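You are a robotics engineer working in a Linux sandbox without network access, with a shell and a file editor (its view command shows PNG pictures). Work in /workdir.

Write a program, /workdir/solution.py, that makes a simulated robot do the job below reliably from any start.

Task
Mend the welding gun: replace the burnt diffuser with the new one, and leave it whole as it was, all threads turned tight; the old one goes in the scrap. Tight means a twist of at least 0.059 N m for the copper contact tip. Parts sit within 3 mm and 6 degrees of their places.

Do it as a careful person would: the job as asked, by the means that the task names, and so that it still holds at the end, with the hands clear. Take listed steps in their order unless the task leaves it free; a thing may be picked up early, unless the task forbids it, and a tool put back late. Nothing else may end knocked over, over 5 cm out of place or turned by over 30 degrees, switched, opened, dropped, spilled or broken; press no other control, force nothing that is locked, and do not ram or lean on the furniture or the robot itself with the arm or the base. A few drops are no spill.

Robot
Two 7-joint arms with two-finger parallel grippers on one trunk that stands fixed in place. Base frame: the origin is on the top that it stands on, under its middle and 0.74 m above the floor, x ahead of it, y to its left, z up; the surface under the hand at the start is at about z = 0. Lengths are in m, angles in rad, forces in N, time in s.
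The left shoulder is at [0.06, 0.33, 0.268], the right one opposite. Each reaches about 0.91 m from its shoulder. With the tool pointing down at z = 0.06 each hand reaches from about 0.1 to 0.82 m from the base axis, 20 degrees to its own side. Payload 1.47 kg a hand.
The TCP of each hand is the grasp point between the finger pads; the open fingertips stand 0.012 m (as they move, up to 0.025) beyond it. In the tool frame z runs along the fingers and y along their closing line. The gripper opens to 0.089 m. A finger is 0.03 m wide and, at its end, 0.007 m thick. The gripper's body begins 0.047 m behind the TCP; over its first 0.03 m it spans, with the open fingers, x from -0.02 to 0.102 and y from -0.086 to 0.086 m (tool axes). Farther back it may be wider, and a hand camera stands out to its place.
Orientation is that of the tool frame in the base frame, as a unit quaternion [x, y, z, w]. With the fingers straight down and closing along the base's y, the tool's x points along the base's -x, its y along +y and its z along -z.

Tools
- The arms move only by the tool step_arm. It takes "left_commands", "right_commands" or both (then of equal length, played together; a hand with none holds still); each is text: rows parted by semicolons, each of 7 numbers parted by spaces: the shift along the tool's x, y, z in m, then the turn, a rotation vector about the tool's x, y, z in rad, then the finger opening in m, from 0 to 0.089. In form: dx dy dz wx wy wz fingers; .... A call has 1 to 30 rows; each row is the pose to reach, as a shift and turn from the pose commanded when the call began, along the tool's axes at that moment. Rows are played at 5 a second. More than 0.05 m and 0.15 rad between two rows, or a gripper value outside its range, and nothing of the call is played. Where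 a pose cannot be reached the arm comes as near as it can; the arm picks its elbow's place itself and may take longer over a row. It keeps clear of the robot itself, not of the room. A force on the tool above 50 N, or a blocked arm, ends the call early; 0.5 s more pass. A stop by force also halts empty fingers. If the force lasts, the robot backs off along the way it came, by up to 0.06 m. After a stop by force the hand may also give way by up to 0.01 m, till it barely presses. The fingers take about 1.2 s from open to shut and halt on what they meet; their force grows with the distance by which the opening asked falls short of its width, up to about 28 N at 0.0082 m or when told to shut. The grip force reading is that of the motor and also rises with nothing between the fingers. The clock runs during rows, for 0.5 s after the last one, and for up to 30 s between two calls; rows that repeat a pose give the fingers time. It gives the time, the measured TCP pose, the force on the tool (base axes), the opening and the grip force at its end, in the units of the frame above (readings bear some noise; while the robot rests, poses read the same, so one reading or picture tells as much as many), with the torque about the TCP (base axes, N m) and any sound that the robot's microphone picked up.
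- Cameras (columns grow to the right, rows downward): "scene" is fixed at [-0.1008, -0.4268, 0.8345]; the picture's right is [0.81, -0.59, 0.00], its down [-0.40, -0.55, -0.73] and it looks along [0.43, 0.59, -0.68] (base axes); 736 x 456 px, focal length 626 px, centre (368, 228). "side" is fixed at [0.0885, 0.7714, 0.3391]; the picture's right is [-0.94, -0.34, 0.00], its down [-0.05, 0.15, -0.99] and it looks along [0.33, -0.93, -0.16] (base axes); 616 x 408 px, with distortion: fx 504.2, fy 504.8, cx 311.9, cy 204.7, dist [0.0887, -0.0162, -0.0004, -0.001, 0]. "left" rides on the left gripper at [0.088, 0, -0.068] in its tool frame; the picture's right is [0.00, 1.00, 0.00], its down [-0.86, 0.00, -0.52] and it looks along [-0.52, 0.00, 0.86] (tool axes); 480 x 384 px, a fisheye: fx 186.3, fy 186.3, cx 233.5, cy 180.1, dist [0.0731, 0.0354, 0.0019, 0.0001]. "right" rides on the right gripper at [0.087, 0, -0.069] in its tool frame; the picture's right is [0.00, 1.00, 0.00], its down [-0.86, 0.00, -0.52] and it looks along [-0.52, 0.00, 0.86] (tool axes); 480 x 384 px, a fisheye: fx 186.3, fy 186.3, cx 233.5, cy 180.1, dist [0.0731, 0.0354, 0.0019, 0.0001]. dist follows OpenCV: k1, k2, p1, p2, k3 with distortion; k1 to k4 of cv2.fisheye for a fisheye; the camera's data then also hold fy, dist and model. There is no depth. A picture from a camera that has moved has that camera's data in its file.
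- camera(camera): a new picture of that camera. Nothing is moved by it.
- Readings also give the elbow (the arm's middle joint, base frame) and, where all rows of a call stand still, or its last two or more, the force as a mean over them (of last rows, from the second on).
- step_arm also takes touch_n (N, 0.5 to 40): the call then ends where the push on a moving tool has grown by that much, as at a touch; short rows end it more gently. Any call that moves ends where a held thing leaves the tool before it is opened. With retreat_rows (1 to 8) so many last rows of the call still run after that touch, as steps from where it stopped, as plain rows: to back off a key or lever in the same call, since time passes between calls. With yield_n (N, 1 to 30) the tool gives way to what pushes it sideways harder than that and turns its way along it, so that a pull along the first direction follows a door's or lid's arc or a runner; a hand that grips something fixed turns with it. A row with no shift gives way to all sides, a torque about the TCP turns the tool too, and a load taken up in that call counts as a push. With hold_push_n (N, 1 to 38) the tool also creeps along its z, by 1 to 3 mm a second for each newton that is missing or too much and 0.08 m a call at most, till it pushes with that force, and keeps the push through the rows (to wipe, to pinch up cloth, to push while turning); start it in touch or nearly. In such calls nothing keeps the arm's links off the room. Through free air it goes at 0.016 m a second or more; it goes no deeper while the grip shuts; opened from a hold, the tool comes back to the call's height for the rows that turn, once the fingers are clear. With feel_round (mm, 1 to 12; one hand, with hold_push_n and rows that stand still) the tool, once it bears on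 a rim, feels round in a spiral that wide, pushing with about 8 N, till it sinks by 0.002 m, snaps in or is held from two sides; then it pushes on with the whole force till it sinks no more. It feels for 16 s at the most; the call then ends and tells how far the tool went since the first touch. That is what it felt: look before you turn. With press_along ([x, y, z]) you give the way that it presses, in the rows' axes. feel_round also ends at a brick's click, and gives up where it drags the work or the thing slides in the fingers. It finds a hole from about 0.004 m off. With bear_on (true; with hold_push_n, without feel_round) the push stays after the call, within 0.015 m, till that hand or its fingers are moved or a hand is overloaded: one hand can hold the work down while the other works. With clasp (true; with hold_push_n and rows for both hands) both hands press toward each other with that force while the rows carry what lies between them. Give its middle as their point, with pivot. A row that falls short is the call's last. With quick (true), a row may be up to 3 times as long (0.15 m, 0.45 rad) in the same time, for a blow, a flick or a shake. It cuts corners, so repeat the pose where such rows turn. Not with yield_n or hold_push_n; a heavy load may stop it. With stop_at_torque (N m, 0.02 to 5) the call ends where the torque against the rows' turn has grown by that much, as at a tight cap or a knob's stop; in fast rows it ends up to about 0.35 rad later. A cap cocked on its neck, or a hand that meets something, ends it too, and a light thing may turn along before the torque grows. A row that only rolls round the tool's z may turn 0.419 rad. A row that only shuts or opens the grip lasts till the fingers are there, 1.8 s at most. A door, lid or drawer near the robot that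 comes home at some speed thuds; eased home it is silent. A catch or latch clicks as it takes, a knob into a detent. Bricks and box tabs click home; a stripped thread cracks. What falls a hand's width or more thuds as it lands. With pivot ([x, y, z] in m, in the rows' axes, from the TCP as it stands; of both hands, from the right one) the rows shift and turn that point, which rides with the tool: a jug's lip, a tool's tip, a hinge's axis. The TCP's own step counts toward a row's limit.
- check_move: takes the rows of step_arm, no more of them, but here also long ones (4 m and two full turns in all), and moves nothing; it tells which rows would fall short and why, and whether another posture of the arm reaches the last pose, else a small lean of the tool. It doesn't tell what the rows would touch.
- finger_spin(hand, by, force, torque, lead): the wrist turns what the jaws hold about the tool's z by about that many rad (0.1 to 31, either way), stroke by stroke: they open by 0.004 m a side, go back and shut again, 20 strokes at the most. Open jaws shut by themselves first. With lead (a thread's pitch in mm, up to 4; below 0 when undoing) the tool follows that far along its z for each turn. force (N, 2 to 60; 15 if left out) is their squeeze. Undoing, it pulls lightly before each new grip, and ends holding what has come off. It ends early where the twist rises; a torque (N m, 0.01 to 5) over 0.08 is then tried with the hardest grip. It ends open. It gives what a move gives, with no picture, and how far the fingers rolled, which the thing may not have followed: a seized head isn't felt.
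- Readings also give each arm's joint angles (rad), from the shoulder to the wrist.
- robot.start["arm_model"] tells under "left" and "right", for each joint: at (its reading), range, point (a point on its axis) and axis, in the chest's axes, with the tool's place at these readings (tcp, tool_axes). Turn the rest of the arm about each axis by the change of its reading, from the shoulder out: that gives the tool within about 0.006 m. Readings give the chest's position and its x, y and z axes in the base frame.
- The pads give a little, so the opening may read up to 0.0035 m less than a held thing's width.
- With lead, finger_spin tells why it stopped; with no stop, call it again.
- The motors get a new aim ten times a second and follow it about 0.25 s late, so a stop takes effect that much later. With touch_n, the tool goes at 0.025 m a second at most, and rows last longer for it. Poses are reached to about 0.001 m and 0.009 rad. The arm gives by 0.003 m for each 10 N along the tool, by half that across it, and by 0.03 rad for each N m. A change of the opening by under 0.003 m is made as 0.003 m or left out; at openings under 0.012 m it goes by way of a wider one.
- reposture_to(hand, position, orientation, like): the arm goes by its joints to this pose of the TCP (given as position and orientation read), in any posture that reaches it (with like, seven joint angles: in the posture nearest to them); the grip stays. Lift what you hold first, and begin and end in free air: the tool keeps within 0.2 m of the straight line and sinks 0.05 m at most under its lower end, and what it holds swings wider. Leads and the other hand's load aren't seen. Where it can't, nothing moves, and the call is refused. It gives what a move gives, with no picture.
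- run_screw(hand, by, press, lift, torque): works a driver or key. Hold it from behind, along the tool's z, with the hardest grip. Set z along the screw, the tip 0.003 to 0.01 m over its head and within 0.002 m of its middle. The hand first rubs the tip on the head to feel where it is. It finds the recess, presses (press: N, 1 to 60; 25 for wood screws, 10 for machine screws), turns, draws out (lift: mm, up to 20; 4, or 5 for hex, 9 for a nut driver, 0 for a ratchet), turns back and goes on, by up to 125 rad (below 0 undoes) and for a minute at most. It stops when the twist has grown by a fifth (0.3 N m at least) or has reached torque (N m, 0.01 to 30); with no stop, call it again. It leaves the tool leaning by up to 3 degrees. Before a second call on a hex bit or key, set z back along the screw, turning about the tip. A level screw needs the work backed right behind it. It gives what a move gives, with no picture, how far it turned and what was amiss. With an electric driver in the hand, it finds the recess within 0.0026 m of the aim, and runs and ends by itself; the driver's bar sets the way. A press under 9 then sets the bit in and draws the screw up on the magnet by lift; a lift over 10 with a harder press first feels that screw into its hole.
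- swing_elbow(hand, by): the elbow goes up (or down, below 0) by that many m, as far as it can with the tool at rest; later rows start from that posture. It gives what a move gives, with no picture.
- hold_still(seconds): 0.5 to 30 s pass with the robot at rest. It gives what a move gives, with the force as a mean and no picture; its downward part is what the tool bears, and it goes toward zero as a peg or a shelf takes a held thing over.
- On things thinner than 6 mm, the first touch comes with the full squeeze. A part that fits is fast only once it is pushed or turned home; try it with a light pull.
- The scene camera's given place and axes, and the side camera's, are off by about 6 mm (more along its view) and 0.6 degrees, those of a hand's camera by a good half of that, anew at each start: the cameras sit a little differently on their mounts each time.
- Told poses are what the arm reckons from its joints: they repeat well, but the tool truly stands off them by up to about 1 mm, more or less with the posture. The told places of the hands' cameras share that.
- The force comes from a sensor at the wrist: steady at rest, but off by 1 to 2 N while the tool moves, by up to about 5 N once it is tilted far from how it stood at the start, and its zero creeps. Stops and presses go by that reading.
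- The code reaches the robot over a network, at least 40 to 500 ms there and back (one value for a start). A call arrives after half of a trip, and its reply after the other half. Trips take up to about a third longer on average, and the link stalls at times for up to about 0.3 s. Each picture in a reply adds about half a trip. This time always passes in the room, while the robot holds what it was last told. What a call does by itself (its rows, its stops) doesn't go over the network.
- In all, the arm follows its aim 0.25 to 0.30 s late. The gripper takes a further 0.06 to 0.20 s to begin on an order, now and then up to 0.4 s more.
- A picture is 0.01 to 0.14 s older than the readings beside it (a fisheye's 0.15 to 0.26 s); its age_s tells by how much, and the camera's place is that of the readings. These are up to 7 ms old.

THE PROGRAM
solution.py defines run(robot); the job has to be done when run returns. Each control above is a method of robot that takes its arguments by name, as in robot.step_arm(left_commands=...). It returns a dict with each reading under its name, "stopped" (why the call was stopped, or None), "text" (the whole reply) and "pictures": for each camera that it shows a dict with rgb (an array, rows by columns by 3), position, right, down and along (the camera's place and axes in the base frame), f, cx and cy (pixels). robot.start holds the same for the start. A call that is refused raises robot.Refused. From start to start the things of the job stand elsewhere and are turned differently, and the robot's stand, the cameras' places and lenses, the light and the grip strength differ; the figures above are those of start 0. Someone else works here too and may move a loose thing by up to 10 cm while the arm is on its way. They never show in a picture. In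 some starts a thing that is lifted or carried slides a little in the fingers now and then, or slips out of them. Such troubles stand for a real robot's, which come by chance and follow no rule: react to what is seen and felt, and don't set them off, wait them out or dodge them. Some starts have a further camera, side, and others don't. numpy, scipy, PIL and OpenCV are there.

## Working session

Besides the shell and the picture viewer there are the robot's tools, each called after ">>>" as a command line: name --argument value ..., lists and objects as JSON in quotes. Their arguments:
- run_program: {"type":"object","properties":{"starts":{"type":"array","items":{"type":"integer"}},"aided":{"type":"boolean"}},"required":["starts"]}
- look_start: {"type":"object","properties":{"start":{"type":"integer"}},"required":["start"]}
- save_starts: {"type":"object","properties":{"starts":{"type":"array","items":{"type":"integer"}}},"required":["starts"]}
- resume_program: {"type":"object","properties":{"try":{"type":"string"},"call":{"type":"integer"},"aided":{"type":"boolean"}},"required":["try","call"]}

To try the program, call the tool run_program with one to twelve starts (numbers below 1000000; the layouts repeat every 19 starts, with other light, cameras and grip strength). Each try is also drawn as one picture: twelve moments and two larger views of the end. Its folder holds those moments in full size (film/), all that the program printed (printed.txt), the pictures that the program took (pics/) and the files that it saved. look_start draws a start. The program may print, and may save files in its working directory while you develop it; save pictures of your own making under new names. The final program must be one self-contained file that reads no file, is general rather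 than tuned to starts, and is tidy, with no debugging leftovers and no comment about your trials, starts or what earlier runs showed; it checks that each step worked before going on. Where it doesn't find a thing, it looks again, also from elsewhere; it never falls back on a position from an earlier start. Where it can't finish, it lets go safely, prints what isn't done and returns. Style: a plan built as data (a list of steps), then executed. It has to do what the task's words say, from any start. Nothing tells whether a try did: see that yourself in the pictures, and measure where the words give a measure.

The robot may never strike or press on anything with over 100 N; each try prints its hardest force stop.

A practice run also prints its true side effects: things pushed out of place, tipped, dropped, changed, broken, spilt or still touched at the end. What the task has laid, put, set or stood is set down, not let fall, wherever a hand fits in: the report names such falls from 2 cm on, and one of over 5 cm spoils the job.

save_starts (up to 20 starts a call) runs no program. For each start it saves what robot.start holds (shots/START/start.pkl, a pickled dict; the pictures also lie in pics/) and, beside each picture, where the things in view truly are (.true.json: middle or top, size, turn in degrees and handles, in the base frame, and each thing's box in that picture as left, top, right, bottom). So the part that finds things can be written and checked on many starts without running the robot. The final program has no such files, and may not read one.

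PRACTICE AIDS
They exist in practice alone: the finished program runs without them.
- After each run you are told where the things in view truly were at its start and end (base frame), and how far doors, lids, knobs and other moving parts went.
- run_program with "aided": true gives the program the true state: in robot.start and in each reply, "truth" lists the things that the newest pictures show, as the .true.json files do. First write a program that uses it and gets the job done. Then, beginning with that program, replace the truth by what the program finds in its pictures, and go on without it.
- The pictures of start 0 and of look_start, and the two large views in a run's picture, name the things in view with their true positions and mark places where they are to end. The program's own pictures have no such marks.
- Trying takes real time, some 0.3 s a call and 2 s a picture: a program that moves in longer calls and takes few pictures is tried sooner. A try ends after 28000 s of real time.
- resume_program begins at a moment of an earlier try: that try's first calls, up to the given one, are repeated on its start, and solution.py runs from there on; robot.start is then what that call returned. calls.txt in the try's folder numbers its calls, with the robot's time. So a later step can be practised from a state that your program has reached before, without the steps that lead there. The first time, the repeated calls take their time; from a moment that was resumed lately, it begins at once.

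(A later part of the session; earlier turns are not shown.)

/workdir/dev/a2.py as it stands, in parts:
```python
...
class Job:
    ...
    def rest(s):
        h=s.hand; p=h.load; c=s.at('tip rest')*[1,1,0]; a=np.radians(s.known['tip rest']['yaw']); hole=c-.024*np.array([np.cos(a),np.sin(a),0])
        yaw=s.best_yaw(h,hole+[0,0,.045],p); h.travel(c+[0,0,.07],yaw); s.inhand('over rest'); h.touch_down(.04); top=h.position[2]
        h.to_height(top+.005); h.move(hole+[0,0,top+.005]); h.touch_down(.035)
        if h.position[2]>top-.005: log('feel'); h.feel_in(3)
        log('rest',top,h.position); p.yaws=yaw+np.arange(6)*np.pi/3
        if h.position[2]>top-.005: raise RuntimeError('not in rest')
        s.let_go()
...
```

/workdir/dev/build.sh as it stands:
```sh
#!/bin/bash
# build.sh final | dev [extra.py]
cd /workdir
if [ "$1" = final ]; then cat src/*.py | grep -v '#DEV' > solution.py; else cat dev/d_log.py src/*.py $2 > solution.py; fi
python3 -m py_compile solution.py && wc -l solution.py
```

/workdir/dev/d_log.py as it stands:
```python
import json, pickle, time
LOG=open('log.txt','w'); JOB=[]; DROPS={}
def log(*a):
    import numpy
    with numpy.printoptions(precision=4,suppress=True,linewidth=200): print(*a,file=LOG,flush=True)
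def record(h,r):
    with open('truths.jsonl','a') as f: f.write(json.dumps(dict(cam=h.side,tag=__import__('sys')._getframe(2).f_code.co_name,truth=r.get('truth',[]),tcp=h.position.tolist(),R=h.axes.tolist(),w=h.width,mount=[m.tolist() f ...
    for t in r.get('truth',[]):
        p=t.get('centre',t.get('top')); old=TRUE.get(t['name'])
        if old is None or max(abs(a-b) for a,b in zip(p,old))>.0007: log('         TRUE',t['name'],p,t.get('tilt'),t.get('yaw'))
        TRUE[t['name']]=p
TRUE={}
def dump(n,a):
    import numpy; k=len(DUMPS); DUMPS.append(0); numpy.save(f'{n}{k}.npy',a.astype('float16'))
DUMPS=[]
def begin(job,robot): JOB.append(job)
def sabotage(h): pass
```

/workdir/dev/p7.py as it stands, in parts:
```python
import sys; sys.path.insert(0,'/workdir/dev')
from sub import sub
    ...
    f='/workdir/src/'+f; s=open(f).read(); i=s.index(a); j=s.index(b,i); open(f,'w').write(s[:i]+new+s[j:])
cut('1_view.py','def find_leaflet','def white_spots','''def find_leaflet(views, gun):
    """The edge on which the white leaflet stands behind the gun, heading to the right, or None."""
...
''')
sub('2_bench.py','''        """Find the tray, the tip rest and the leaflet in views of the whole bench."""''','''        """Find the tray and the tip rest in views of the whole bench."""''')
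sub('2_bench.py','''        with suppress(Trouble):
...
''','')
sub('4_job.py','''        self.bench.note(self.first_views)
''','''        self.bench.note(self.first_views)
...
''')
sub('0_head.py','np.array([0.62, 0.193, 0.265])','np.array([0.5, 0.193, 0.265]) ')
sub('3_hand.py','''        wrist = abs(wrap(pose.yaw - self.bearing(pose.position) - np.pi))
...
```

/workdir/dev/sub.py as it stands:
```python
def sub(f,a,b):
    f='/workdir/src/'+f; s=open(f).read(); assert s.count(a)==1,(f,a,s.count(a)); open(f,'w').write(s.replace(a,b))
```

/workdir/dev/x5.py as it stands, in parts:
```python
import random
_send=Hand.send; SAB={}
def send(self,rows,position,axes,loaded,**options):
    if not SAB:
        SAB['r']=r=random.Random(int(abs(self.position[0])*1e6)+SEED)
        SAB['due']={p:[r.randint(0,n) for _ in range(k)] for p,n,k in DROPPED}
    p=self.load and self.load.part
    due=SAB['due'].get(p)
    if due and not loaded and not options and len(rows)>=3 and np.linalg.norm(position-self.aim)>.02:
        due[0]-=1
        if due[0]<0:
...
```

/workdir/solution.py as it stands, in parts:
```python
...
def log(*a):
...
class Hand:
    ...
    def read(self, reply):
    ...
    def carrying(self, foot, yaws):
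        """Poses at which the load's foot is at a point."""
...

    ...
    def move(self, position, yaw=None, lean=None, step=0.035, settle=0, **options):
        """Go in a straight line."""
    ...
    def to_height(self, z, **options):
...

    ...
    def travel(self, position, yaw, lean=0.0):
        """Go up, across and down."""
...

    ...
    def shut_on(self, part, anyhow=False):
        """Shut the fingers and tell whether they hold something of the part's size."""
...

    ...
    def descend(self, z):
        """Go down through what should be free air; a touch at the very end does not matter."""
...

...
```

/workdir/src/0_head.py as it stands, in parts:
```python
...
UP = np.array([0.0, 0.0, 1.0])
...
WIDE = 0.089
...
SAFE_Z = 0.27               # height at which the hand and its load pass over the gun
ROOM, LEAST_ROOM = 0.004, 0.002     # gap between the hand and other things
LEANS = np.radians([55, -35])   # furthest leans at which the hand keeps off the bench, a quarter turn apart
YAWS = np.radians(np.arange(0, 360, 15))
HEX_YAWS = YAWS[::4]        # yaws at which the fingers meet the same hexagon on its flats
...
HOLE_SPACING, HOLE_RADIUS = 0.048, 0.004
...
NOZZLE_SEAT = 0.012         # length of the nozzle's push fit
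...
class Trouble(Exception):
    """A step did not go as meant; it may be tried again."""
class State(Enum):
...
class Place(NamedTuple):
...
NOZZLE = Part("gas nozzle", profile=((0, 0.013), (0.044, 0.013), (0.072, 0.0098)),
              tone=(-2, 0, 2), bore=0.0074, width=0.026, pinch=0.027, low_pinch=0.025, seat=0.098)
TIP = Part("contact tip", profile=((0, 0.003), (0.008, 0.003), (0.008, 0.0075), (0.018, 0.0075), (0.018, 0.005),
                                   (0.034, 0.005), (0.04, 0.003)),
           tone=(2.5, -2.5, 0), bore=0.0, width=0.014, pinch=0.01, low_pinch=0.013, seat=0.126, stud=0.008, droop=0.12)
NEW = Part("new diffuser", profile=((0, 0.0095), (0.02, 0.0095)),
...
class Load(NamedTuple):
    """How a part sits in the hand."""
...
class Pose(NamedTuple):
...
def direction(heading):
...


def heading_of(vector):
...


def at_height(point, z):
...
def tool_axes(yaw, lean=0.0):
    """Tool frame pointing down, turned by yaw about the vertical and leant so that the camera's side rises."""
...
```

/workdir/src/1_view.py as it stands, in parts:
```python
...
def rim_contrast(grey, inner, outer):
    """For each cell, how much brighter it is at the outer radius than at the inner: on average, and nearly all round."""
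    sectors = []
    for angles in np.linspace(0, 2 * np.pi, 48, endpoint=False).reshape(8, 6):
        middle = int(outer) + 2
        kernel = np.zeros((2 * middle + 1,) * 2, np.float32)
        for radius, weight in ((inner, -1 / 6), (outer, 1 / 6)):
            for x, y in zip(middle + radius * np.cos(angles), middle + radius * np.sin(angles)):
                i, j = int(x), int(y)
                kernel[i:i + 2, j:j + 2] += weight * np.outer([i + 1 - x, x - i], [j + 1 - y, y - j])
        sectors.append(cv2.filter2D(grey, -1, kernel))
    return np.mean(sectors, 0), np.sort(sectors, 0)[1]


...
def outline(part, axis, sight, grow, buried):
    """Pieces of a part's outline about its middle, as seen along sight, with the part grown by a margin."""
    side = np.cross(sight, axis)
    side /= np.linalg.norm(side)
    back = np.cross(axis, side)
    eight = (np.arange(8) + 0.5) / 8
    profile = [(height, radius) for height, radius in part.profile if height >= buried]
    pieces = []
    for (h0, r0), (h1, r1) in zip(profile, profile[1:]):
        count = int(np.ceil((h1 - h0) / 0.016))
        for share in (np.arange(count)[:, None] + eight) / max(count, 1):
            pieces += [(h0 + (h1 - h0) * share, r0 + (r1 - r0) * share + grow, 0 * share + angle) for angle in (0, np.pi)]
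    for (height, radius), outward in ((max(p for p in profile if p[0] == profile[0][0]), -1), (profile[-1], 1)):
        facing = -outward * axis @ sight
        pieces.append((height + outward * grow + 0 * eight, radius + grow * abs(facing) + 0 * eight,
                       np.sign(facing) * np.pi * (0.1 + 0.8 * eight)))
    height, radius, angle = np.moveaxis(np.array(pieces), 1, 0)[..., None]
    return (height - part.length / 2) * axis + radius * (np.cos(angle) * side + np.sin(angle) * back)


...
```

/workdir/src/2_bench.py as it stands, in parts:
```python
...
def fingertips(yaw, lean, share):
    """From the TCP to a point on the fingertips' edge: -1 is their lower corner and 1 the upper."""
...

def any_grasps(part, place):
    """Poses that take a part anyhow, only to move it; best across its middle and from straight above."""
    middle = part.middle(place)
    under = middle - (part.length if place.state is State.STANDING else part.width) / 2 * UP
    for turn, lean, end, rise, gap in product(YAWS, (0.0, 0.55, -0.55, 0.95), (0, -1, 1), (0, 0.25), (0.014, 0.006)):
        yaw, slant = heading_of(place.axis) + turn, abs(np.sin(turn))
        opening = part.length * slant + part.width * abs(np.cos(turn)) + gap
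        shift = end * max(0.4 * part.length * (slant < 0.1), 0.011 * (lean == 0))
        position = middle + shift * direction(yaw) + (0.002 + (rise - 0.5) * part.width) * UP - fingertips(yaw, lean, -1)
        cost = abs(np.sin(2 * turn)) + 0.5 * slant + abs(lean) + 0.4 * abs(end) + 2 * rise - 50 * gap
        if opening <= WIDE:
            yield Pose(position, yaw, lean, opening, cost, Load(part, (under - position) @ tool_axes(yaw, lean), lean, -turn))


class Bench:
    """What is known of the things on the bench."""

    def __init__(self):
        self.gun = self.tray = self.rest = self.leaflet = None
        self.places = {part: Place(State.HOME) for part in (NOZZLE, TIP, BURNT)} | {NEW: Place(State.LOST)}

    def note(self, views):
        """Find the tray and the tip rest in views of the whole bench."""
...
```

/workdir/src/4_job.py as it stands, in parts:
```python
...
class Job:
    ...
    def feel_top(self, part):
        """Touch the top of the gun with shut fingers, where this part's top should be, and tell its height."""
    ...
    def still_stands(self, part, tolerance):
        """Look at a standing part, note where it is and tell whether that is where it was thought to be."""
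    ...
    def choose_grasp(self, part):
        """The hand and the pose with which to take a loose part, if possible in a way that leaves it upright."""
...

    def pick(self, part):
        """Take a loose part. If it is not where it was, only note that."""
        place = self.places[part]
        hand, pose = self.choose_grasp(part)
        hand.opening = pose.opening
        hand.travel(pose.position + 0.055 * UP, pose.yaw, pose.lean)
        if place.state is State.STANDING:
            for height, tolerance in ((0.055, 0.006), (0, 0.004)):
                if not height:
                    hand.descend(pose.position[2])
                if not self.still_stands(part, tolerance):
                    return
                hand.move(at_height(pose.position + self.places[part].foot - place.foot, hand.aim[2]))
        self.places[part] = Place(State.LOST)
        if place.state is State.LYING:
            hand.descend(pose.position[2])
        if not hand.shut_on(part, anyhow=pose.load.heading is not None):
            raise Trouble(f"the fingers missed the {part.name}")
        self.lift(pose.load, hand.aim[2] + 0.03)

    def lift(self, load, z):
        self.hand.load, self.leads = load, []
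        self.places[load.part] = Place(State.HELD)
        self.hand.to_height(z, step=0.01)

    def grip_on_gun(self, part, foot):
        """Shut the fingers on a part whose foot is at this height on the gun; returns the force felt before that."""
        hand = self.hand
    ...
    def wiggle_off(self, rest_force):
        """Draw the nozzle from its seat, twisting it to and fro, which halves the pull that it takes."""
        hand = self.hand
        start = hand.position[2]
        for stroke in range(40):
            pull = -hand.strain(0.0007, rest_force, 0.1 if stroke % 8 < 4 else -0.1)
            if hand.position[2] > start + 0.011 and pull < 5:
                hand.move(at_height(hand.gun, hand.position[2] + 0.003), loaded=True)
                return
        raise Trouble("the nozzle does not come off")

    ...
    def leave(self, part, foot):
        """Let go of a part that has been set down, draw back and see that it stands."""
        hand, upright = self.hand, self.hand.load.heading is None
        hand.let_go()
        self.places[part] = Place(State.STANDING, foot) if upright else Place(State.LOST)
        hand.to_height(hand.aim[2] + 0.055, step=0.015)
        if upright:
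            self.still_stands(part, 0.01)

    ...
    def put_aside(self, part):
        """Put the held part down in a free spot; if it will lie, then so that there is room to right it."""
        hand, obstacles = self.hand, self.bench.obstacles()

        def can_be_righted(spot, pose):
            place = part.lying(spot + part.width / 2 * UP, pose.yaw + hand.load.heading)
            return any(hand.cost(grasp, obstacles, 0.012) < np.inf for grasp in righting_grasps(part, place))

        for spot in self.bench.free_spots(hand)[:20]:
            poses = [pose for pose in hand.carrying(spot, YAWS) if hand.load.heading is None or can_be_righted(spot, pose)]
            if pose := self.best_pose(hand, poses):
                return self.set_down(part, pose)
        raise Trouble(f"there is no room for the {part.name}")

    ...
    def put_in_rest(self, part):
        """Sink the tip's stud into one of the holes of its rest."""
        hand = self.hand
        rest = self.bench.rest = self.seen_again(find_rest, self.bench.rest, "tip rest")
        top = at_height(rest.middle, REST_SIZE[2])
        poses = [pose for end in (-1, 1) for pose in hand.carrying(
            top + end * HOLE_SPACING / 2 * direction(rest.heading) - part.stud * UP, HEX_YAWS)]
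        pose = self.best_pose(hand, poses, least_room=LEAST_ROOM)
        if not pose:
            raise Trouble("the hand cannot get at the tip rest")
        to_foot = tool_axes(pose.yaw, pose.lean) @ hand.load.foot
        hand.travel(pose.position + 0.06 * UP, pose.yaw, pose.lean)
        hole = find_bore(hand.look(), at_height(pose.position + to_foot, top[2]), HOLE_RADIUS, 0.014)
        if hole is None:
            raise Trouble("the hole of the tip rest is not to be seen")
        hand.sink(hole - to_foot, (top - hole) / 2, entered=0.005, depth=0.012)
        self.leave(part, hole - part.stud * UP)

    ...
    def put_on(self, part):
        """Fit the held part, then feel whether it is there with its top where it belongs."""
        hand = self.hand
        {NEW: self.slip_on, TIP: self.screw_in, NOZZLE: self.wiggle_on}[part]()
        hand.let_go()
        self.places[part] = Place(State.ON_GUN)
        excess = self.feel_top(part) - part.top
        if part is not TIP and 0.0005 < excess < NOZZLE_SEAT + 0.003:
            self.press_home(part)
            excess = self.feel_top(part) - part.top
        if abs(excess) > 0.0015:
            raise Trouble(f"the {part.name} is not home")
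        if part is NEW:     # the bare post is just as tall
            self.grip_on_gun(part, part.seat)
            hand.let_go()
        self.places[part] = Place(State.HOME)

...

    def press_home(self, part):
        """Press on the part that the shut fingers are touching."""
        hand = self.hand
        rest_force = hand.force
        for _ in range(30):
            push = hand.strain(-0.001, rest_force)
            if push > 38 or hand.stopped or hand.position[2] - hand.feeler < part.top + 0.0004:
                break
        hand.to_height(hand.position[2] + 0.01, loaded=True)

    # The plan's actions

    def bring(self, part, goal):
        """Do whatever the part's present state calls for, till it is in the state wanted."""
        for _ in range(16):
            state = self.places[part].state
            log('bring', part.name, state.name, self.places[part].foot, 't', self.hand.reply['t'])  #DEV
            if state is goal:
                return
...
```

```bash
cd /workdir; cat > dev/p8.py <<'E'
import sys; sys.path.insert(0,'/workdir/dev')
from sub import sub
def cut(f,a,b,new):
    f='/workdir/src/'+f; s=open(f).read(); i=s.index(a); j=s.index(b,i); open(f,'w').write(s[:i]+new+s[j:])
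cut('2_bench.py','def any_grasps','class Bench','''def any_grasps(part, place):
    """Poses that take a part anyhow, only to move it; best across its middle and from straight above."""
    middle = part.middle(place)
    under = middle - (part.length if place.state is State.STANDING else part.width) / 2 * UP
    for turn, lean, rise, gap in product(YAWS, (0.0, 0.55, -0.55, 0.95), (0, 0.25), (0.014, 0.006)):
        yaw, slant = heading_of(place.axis) + turn, abs(np.sin(turn))
        opening = part.length * slant + part.width * abs(np.cos(turn)) + gap
        centred = middle + (0.002 + (rise - 0.5) * part.width) * UP - fingertips(yaw, lean, -1)
        leeway = (part.length / 2 - 0.008) * (slant < 0.1) + 0.011 * (lean == 0)
        cost = abs(np.sin(2 * turn)) + 0.5 * slant + abs(lean) + 2 * rise - 50 * gap
        for shift in {share * leeway for share in (0, -0.6, 0.6, -1, 1) if opening <= WIDE}:
            position = centred + shift * direction(yaw)
            load = Load(part, (under - position) @ tool_axes(yaw, lean), lean, -turn)
            yield Pose(position, yaw, lean, opening, cost + 20 * abs(shift), load)


''')
sub('0_head.py','low_pinch=0.013, seat=0.126, stud=0.008, droop=0.12)','low_pinch=0.008, seat=0.126, stud=0.008,\n           droop=0.12)')
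cut('4_job.py','    def pick(self','    def lift(self','''    def pick(self, part):
        """Take a loose part. If it is not where it was, only note that."""
        lying = self.places[part].state is State.LYING
        hand, pose = self.choose_grasp(part)
        hand.opening = pose.opening
        hand.travel(pose.position + HOVER * UP, pose.yaw, pose.lean)
        if lying or self.close_in(part, pose):
            self.places[part] = Place(State.LOST)
            if lying:
                hand.descend(pose.position[2])
            if not hand.shut_on(part, anyhow=lying or pose.load.heading is not None):
                raise Trouble(f"the fingers missed the {part.name}")
            self.lift(pose.load, hand.aim[2] + 0.03)

    def close_in(self, part, pose):
        """Go down round a standing part, centring on it by sight; tell whether it has stayed where it was."""
        hand, offset = self.hand, pose.position - self.places[part].foot
        if not self.still_stands(part, 0.006):
            return False
        hand.move(self.places[part].foot + offset + HOVER * UP)
        hand.descend(pose.position[2])
        if not self.still_stands(part, 0.004):
            return False
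        hand.move(at_height(self.places[part].foot + offset, hand.aim[2]))
        return True

''')
sub('0_head.py','''ROOM, LEAST_ROOM''','''HOVER = 0.055               # height from which the hand looks at what it takes or has left
ROOM, LEAST_ROOM''')
sub('4_job.py','hand.to_height(hand.aim[2] + 0.055, step=0.015)','hand.to_height(hand.aim[2] + HOVER, step=0.015)')
sub('4_job.py','''        poses = [pose for end in (-1, 1) for pose in hand.carrying(
            top + end * HOLE_SPACING / 2 * direction(rest.heading) - part.stud * UP, HEX_YAWS)]
''','''        feet = [top + end * HOLE_SPACING / 2 * direction(rest.heading) - part.stud * UP for end in (-1, 1)]
        poses = [pose for foot in feet for pose in hand.carrying(foot, YAWS if hand.load.lean else HEX_YAWS)]
''')
sub('4_job.py','hand.travel(pose.position + 0.06 * UP, pose.yaw, pose.lean)','hand.travel(pose.position + HOVER * UP, pose.yaw, pose.lean)')
sub('4_job.py','''        if part is not TIP and 0.0005 < excess < NOZZLE_SEAT + 0.003:
            self.press_home(part)
            excess = self.feel_top(part) - part.top
        if abs(excess) > 0.0015:
''','''        if part is NOZZLE and -0.0025 < excess < NOZZLE_SEAT + 0.003:
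            self.press_home()
            excess = self.feel_top(part) - part.top
        if not -0.0025 < excess < 0.0012:
''')
cut('4_job.py','    def press_home','    # The plan','''    def press_home(self):
        """Press firmly on the nozzle, which the shut fingers are touching, and keep them over its axis."""
        hand = self.hand
        rest_force = hand.force
        for _ in range(30):
            drift = (hand.position - hand.gun) * [1, 1, 0]
            hand.move(hand.aim - drift / 2 - 0.0015 * UP, settle=1, loaded=True)
            log('      press', hand.position, hand.force - rest_force)  #DEV
            if hand.force[2] - rest_force[2] > 34 or hand.stopped:
                break
        hand.move(at_height(hand.gun, hand.position[2] + 0.01), step=0.008, loaded=True)

''')
sub('4_job.py','''            poses = [pose for pose in hand.carrying(spot, YAWS) if hand.load.heading is None or can_be_righted(spot, pose)]
''','''            poses = [pose for pose in hand.carrying(spot, YAWS) if will_do(spot, pose)]
''')
sub('4_job.py','''        def can_be_righted(spot, pose):
''','''        def will_do(spot, pose):
            if hand.load.heading is None:
                return True
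''')
sub('1_view.py','''"""For each cell, how much brighter it is at the outer radius than at the inner: on average, and nearly all round."""''','''"""How much brighter it is at the outer radius than at the inner about each cell: on average, and all round."""''')
sub('1_view.py','''            pieces += [(h0 + (h1 - h0) * share, r0 + (r1 - r0) * share + grow, 0 * share + angle) for angle in (0, np.pi)]
''','''            pieces += [(h0 + (h1 - h0) * share, r0 + (r1 - r0) * share + grow, np.full(8, angle))
                       for angle in (0, np.pi)]
''')
sub('1_view.py','''(height + outward * grow + 0 * eight, radius + grow * abs(facing) + 0 * eight,''','''(np.full(8, height + outward * grow), np.full(8, radius + grow * abs(facing)),''')
E
python3 dev/p8.py; dev/build.sh final; awk 'length>120{print FILENAME": "FNR": "length}' solution.py; python3 -m pyflakes solution.py 2>&1 | head; dev/build.sh dev
```

```text
1329 solution.py
python3.13: No module named pyflakes
1378 solution.py
```

>>> run_program --starts '[86,87,88,89,90,91,92,93,94,95,96,97]' --aided true

```text
start 86: the program ran to its end; ended at 882 s after 490 calls; force stops 0; side effects: none; picture: runs/039_start86/film.png
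truly, at the start (base frame, m): new diffuser middle [0.147, -0.032, 0.01], turned -146.0 degrees; copper contact tip middle [0.275, 0.0, 0.146], turned -90.0 degrees; gas nozzle middle [0.275, 0.0, 0.134], turned -90.0 degrees; scrap top [0.207, 0.131, 0.004], turned 69.0 degrees; leaflet middle [0.573, -0.094, 0.133], turned -74.0 degrees; tip rest middle [0.38, -0.15, 0.009], turned -90.0 degrees; scrap tray middle [0.207, 0.131, 0.013], turned 69.0 degrees
truly, at the end (base frame, m): new diffuser middle [0.275, 0.0, 0.124], turned 105.0 degrees; gas nozzle middle [0.275, 0.0, 0.134], turned -65.0 degrees; burnt diffuser middle [0.208, 0.131, 0.014], turned -45.0 degrees; scrap top [0.207, 0.131, 0.004], turned 69.0 degrees; tip rest middle [0.38, -0.15, 0.009], turned -90.0 degrees
The gun is mended.

start 87: the program ran to its end; ended at 787 s after 475 calls; force stops 0; side effects: none; picture: runs/039_start87/film.png
truly, at the start (base frame, m): new diffuser middle [0.202, -0.024, 0.01], turned 72.0 degrees; gas nozzle middle [0.275, -0.05, 0.134], turned -90.0 degrees; scrap top [0.285, 0.2, 0.004], turned -90.0 degrees; tip rest middle [0.38, -0.2, 0.009], turned -90.0 degrees; leaflet middle [0.594, -0.113, 0.133], turned -99.0 degrees; scrap tray middle [0.285, 0.2, 0.013], turned -90.0 degrees
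truly, at the end (base frame, m): new diffuser middle [0.275, -0.05, 0.124], turned -2.0 degrees; copper contact tip middle [0.275, -0.05, 0.146], turned -78.0 degrees; gas nozzle middle [0.275, -0.05, 0.134], turned -33.0 degrees; burnt diffuser middle [0.286, 0.202, 0.014], turned -46.0 degrees; scrap top [0.285, 0.2, 0.004], turned -90.0 degrees; tip rest middle [0.38, -0.2, 0.009], turned -90.0 degrees; scrap tray middle [0.285, 0.2, 0.013], turned -90.0 degrees
The gun is mended.

start 88: the program ran to its end; ended at 880 s after 556 calls; force stops 0; side effects: none; picture: runs/039_start88/film.png
truly, at the start (base frame, m): new diffuser middle [0.05, 0.18, 0.01], turned -100.0 degrees; copper contact tip middle [0.225, 0.05, 0.146], turned -90.0 degrees; gas nozzle middle [0.225, 0.05, 0.134], turned -90.0 degrees; scrap top [0.312, 0.12, 0.004], turned -143.0 degrees; tip dip tin middle [0.61, 0.45, 0.028], turned -78.0 degrees; leaflet middle [0.554, 0.007, 0.133], turned -95.0 degrees
truly, at the end (base frame, m): new diffuser middle [0.225, 0.05, 0.124], turned -163.0 degrees; gas nozzle middle [0.225, 0.05, 0.134], turned -65.0 degrees; burnt diffuser middle [0.318, 0.123, 0.014], turned -119.0 degrees; scrap top [0.312, 0.12, 0.004], turned -143.0 degrees; welding wire carton middle [0.59, -0.41, 0.03], turned -94.0 degrees; tip dip tin middle [0.61, 0.45, 0.028], turned -78.0 degrees
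The gun is mended.

start 89: the program ran to its end; ended at 803 s after 471 calls; force stops 0; side effects: none; picture: runs/039_start89/film.png
truly, at the start (base frame, m): new diffuser middle [0.222, -0.118, 0.01], turned -120.0 degrees; copper contact tip middle [0.275, -0.15, 0.146], turned -90.0 degrees; gas nozzle middle [0.275, -0.15, 0.134], turned -90.0 degrees; scrap top [0.337, -0.033, 0.004], turned -155.0 degrees; scrap tray middle [0.337, -0.033, 0.013], turned -155.0 degrees; leaflet middle [0.544, -0.139, 0.133], turned -89.0 degrees; tip rest middle [0.38, -0.3, 0.009], turned -90.0 degrees; welding wire carton middle [0.64, -0.61, 0.03], turned -94.0 degrees
truly, at the end (base frame, m): new diffuser middle [0.275, -0.15, 0.124], turned -102.0 degrees; gas nozzle middle [0.275, -0.15, 0.134], turned -120.0 degrees; burnt diffuser middle [0.34, -0.033, 0.014], turned -65.0 degrees; scrap top [0.337, -0.033, 0.004], turned -155.0 degrees; tip rest middle [0.38, -0.3, 0.009], turned -90.0 degrees; leaflet middle [0.544, -0.139, 0.133], turned -89.0 degrees
The gun is mended.

start 90: the program ran to its end; ended at 716 s after 476 calls; force stops 0; side effects: none; picture: runs/039_start90/film.png
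truly, at the start (base frame, m): new diffuser middle [0.19, -0.001, 0.01], turned -6.0 degrees; copper contact tip middle [0.275, -0.05, 0.146], turned -90.0 degrees; gas nozzle middle [0.275, -0.05, 0.134], turned -90.0 degrees; scrap top [0.232, 0.155, 0.004], turned 84.0 degrees; tip rest middle [0.38, -0.2, 0.009], turned -90.0 degrees; leaflet middle [0.596, -0.107, 0.133], turned -83.0 degrees; scrap tray middle [0.232, 0.155, 0.013], turned 84.0 degrees
truly, at the end (base frame, m): new diffuser middle [0.275, -0.05, 0.124], turned -70.0 degrees; copper contact tip middle [0.275, -0.05, 0.146], turned -78.0 degrees; gas nozzle middle [0.275, -0.05, 0.134], turned -33.0 degrees; burnt diffuser middle [0.234, 0.156, 0.014], turned -52.0 degrees; scrap top [0.232, 0.155, 0.004], turned 84.0 degrees; tip rest middle [0.38, -0.2, 0.009], turned -90.0 degrees
The gun is mended.

start 91: the program ran to its end; ended at 800 s after 504 calls; force stops 0; side effects: none; picture: runs/039_start91/film.png
truly, at the start (base frame, m): new diffuser middle [0.427, 0.065, 0.01], turned -167.0 degrees; gas nozzle middle [0.275, 0.05, 0.134], turned -90.0 degrees; scrap top [0.217, 0.168, 0.004], turned 144.0 degrees; scrap tray middle [0.217, 0.168, 0.013], turned 144.0 degrees; tip rest middle [0.38, -0.1, 0.009], turned -90.0 degrees; leaflet middle [0.626, -0.031, 0.133], turned -94.0 degrees
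truly, at the end (base frame, m): new diffuser middle [0.275, 0.05, 0.124], turned 165.0 degrees; gas nozzle middle [0.275, 0.05, 0.134], turned -71.0 degrees; burnt diffuser middle [0.217, 0.167, 0.014], turned -75.0 degrees; scrap top [0.217, 0.168, 0.004], turned 144.0 degrees; scrap tray middle [0.217, 0.168, 0.013], turned 144.0 degrees
The gun is mended.

start 92: the program ran to its end; ended at 796 s after 477 calls; force stops 0; side effects: none; picture: runs/039_start92/film.png
truly, at the start (base frame, m): new diffuser middle [0.307, 0.028, 0.01], turned 31.0 degrees; copper contact tip middle [0.275, -0.05, 0.146], turned -90.0 degrees; gas nozzle middle [0.275, -0.05, 0.134], turned -90.0 degrees; scrap top [0.163, 0.034, 0.004], turned 131.0 degrees; tip rest middle [0.38, -0.2, 0.009], turned -90.0 degrees; leaflet middle [0.582, -0.157, 0.133], turned -76.0 degrees
truly, at the end (base frame, m): new diffuser middle [0.275, -0.05, 0.124], turned -46.0 degrees; gas nozzle middle [0.275, -0.05, 0.134], turned -58.0 degrees; burnt diffuser middle [0.166, 0.034, 0.014], turned -15.0 degrees; scrap top [0.163, 0.034, 0.004], turned 131.0 degrees; tip rest middle [0.38, -0.2, 0.009], turned -90.0 degrees
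The gun is mended.

start 93: the program ran to its end; ended at 786 s after 466 calls; force stops 0; side effects: none; picture: runs/039_start93/film.png
truly, at the start (base frame, m): new diffuser middle [0.352, -0.073, 0.01], turned 40.0 degrees; copper contact tip middle [0.225, 0.0, 0.146], turned -90.0 degrees; gas nozzle middle [0.225, 0.0, 0.134], turned -90.0 degrees; scrap top [0.278, 0.092, 0.004], turned -85.0 degrees; leaflet middle [0.526, -0.109, 0.133], turned -101.0 degrees; tip rest middle [0.33, -0.15, 0.009], turned -90.0 degrees
truly, at the end (base frame, m): new diffuser middle [0.225, 0.0, 0.124], turned -46.0 degrees; gas nozzle middle [0.225, 0.0, 0.134], turned -75.0 degrees; burnt diffuser middle [0.277, 0.093, 0.014], turned 59.0 degrees; scrap top [0.278, 0.092, 0.004], turned -85.0 degrees; welding wire carton middle [0.59, -0.46, 0.03], turned -94.0 degrees; tip dip tin middle [0.61, 0.4, 0.028], turned -78.0 degrees; tip rest middle [0.33, -0.15, 0.009], turned -90.0 degrees
The gun is mended.

start 94: the program ran to its end; ended at 951 s after 498 calls; force stops 0; side effects: none; picture: runs/039_start94/film.png
truly, at the start (base frame, m): new diffuser middle [0.125, 0.059, 0.01], turned -134.0 degrees; copper contact tip middle [0.275, 0.05, 0.146], turned -90.0 degrees; gas nozzle middle [0.275, 0.05, 0.134], turned -90.0 degrees; scrap top [0.331, 0.144, 0.004], turned 102.0 degrees; tip rest middle [0.38, -0.1, 0.009], turned -90.0 degrees; leaflet middle [0.608, -0.009, 0.133], turned -102.0 degrees; scrap tray middle [0.331, 0.144, 0.013], turned 102.0 degrees
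truly, at the end (base frame, m): new diffuser middle [0.275, 0.05, 0.124], turned 121.0 degrees; gas nozzle middle [0.275, 0.05, 0.134], turned -54.0 degrees; burnt diffuser middle [0.332, 0.143, 0.014], turned 16.0 degrees; scrap top [0.331, 0.144, 0.004], turned 102.0 degrees; scrap tray middle [0.331, 0.144, 0.013], turned 102.0 degrees
While trying to pull the gas nozzle off and stand it aside: the gas nozzle slipped out of the fingers.
The gun is mended.

start 95: the program ran to its end; ended at 782 s after 518 calls; force stops 0; side effects: none; picture: runs/039_start95/film.png
truly, at the start (base frame, m): new diffuser middle [0.379, 0.004, 0.01], turned 100.0 degrees; copper contact tip middle [0.275, 0.05, 0.146], turned -90.0 degrees; gas nozzle middle [0.275, 0.05, 0.134], turned -90.0 degrees; scrap top [0.194, 0.104, 0.004], turned 170.0 degrees; leaflet middle [0.547, 0.015, 0.133], turned -91.0 degrees; tip rest middle [0.38, -0.1, 0.009], turned -90.0 degrees; scrap tray middle [0.194, 0.104, 0.013], turned 170.0 degrees
truly, at the end (base frame, m): new diffuser middle [0.275, 0.05, 0.124], turned 174.0 degrees; copper contact tip middle [0.275, 0.05, 0.146], turned 101.0 degrees; gas nozzle middle [0.275, 0.05, 0.134], turned -70.0 degrees; burnt diffuser middle [0.195, 0.102, 0.014], turned -60.0 degrees; scrap top [0.194, 0.104, 0.004], turned 170.0 degrees
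The gun is mended.

start 96: the program ran to its end; ended at 861 s after 519 calls; force stops 0; side effects: none; picture: runs/039_start96/film.png
truly, at the start (base frame, m): new diffuser middle [0.086, -0.052, 0.01], turned 109.0 degrees; copper contact tip middle [0.225, 0.0, 0.146], turned -90.0 degrees; gas nozzle middle [0.225, 0.0, 0.134], turned -90.0 degrees; scrap top [0.11, 0.102, 0.004], turned -88.0 degrees; leaflet middle [0.526, -0.012, 0.133], turned -84.0 degrees; tip rest middle [0.33, -0.15, 0.009], turned -90.0 degrees
truly, at the end (base frame, m): new diffuser middle [0.225, 0.0, 0.124], turned 77.0 degrees; gas nozzle middle [0.225, 0.0, 0.134], turned 6.0 degrees; scrap top [0.11, 0.102, 0.004], turned -88.0 degrees; welding wire carton middle [0.59, -0.46, 0.03], turned -94.0 degrees; tip dip tin middle [0.61, 0.4, 0.028], turned -78.0 degrees; tip rest middle [0.33, -0.15, 0.009], turned -90.0 degrees
The gun is mended.

start 97: the program ran to its end; ended at 749 s after 480 calls; force stops 0; side effects: none; picture: runs/039_start97/film.png
truly, at the start (base frame, m): new diffuser middle [0.091, 0.117, 0.01], turned -92.0 degrees; copper contact tip middle [0.275, 0.0, 0.146], turned -90.0 degrees; gas nozzle middle [0.275, 0.0, 0.134], turned -90.0 degrees; scrap top [0.315, 0.167, 0.004], turned 89.0 degrees; scrap tray middle [0.315, 0.167, 0.013], turned 89.0 degrees; leaflet middle [0.568, -0.077, 0.133], turned -102.0 degrees; tip rest middle [0.38, -0.15, 0.009], turned -90.0 degrees
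truly, at the end (base frame, m): new diffuser middle [0.275, 0.0, 0.124], turned -150.0 degrees; copper contact tip middle [0.275, 0.0, 0.146], turned 6.0 degrees; gas nozzle middle [0.275, 0.0, 0.134], turned -147.0 degrees; burnt diffuser middle [0.318, 0.169, 0.014], turned -46.0 degrees; scrap top [0.315, 0.167, 0.004], turned 89.0 degrees; scrap tray middle [0.315, 0.167, 0.013], turned 89.0 degrees; tip rest middle [0.38, -0.15, 0.009], turned -90.0 degrees
The gun is mended.
```

```bash
cd /workdir; cp -r src dev/src_v2; python3 dev/sumry.py 039 o | cut -c1-500; grep -h 'TRUE burnt' runs/039_start96/log.txt | tail -2; grep -E 'press|top gas' runs/039_start86/log.txt | tail -22 | cut -c1-90; grep -v -E 'no reach|reposture|agreed|strain' runs/039_start94/log.txt | grep -B6 -A12 TROUBLE | cut -c1-170
```

```text
86(L10) 169.6 168.8 LOST c |noz |tip s0.2/-0 |old |dif f0 s0.9/-3 134.1 |tip f0 s1.4/0 T4.47/0.27 165.8 |noz 173.1 170.2
87(L11) 170.0 169.8 LOST c |noz st8 |tip s0.2/-1 |old |dif s0.7/0 134.1 |tip s0.4/4 T4.31/0.29 165.8 |noz 170.8 170.2
88(L12) 169.1 169.3 LOST c |noz st8 |tip s0.6/3 |old L17 |dif L17 |dif f0 s0.3/0 134.3 |tip s0.1/-0 T4.31/0.23 166.0 |noz 170.9 170.2
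89(L13) 169.4 169.5 LOST c |noz st8 |tip s0.1/2 |old |dif f0 s0.2/-0 134.3 |tip s0.6/-1 T4.31/0.27 165.7 |noz 170.5 170.1
90(L14) 169.6 169.4 LOST c |noz st8 |tip s0.1/-1 |old |dif f0 s0.5/1 134.1 |tip s0.6/0 T4.31/0.24 165.8 |noz 171.3 170.2
91(L15) 169.7 169.7 LOST c |noz st8 |tip s0.9/3 |old LOST c |dif f0 s0.6/0 133.9 |tip f0 s1.4/1 T4.31/0.28 165.8 |noz 170.5 170.3
92(L16) 169.2 169.0 LOST c |noz |tip s0.5/0 |old |dif f0 s0.7/0 133.7 |tip s0.2/3 T4.31/0.28 165.7 |noz 170.4 170.1
93(L17) 169.7 169.6 LOST c |noz st8 |tip s0.4/4 |old |dif s0.4/-2 134.3 |tip s0.2/-1 T4.31/0.31 166.0 |noz 170.8 170.1
94(L18) 170.4 169.6 LOST c [gas nozzle slip] 179.1 |noz st8 |tip s0.7/-1 |old |dif f0 s1.1/0 133.9 |tip s0.6/-0 T4.31/0.23 165.8 |noz 170.9 169.8
95(L0) 169.5 169.6 LOST c |noz |tip s0.4/0 |old LOST c |dif f0 s1.9/-0 134.2 |tip s0.2/0 T4.31/0.29 165.8 |noz 170.9 170.0
96(L1) 169.7 169.8 LOST c |noz st8 |tip s0.5/-1 |old LOST c |dif f0 s0.8/1 134.1 |tip s0.5/0 T4.31/0.32 165.5 |noz 170.8 169.7
97(L2) 169.2 169.3 LOST c |noz st8 |tip s0.6/-1 |old |dif f0 s0.6/0 134.1 |tip f0 s0.1/-1 T4.24/0.28 166.0 |noz 170.5 169.9
         TRUE burnt diffuser [0.115, 0.098, 0.17] 0 -75.0
         TRUE burnt diffuser [0.11, 0.1, 0.014] 0 -75.0
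   top gas nozzle 0.1696
   top gas nozzle 0.1688
   top gas nozzle 0.17309999999999998
      press [ 0.2758 -0.0003  0.1977] [-0.3  0.2  2. ]
      press [ 0.2757 -0.0002  0.1977] [ 1.1 -0.5  4.1]
      press [ 0.2757 -0.0002  0.1976] [0.4 0.1 5.9]
      press [ 0.2758 -0.0006  0.1975] [1.2 0.3 9.1]
      press [ 0.2758 -0.0012  0.1974] [ 0.8  1.1 10.7]
      press [ 0.2759 -0.0012  0.1973] [ 0.3  0.  12.3]
      press [ 0.2753 -0.0006  0.1973] [ 0.7 -0.1 15.1]
      press [ 0.2756 -0.0005  0.1957] [ 0.2  0.4 15.2]
      press [ 0.2753 -0.0003  0.1945] [ 0.6 -0.4 15.3]
      press [ 0.2755 -0.0002  0.1944] [-0.2  1.5 19.7]
      press [ 0.2755 -0.0002  0.1944] [-0.8  2.1 21.5]
      press [ 0.2755 -0.0002  0.1944] [-1.6  3.1 23.5]
      press [ 0.2754 -0.0002  0.1944] [-0.9  4.2 26.7]
      press [ 0.2754 -0.0002  0.1944] [-1.5  5.2 28.7]
      press [ 0.2754 -0.0002  0.1944] [-2.9  7.  32.7]
      press [ 0.2754 -0.0003  0.1944] [-3.4  8.  35. ]
   top gas nozzle 0.1702
bring new diffuser STANDING [0.1244 0.0579 0.    ] t 315.1
STEP pull the gas nozzle off and stand it aside
bring gas nozzle HOME None t 315.1
   width gas nozzle 0.0259
    left 349.9 [0.2747 0.0489 0.1616] 0.0259 [ 0.   0.2 -2.6] pop 
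    left 353.3 [0.2744 0.049  0.2241] 0.0 [ 0.2  0.5 -0.2] None stopped in row 7 (left hand): the held thing left the tool; the comman
TROUBLE the gas nozzle slipped out of the fingers
STEP pull the gas nozzle off and stand it aside
bring gas nozzle ON_GUN None t 355.2
    left 368.9 [0.2748 0.0492 0.2045] 0.0 [ 0.1  0.4 -0.2] None stopped in row 18 (left hand): the force on the tool changed by as muc
   top gas nozzle 0.17909999999999998
   width gas nozzle 0.0259
bring gas nozzle HELD None t 405.2
   pose left 20 (array([0.19 , 0.14 , 0.052]), np.float64(1.0471975511965976), 0.0, 0.0429, np.float64(-1.9951199613821058)) 0.04022581710521277
    left 417.1 [0.1906 0.1399 0.0526] 0.0259 [-0.1  0.7  0.2] None stopped in row 27 (left hand): the force on the tool changed by as muc
         TRUE gas nozzle [0.191, 0.141, 0.036] 0 -84.0
         TRUE burnt diffuser [0.275, 0.051, 0.124] 0 -90.0
      bore 0.0074 [0.19  0.14  0.072] 0.75
   stands gas nozzle [0.19 0.14 0.  ] [0.1905 0.1402 0.    ]
```

```bash
cd /workdir; grep -l crack runs/*/log.txt | head; python3 - <<'E'
import sys; sys.path.insert(0,'/workdir/dev')
from sub import sub
sub('4_job.py','twisting it to and fro, which halves the pull that it takes.','twisting it to and fro to ease it.')
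E
sed -i 's/^SEED=.*/SEED=2; DROPPED=[(NOZZLE,5,1),(TIP,5,1),(BURNT,3,1),(NEW,2,1)]/' dev/x5.py; dev/build.sh dev dev/x5.py
```

```text
1396 solution.py
```

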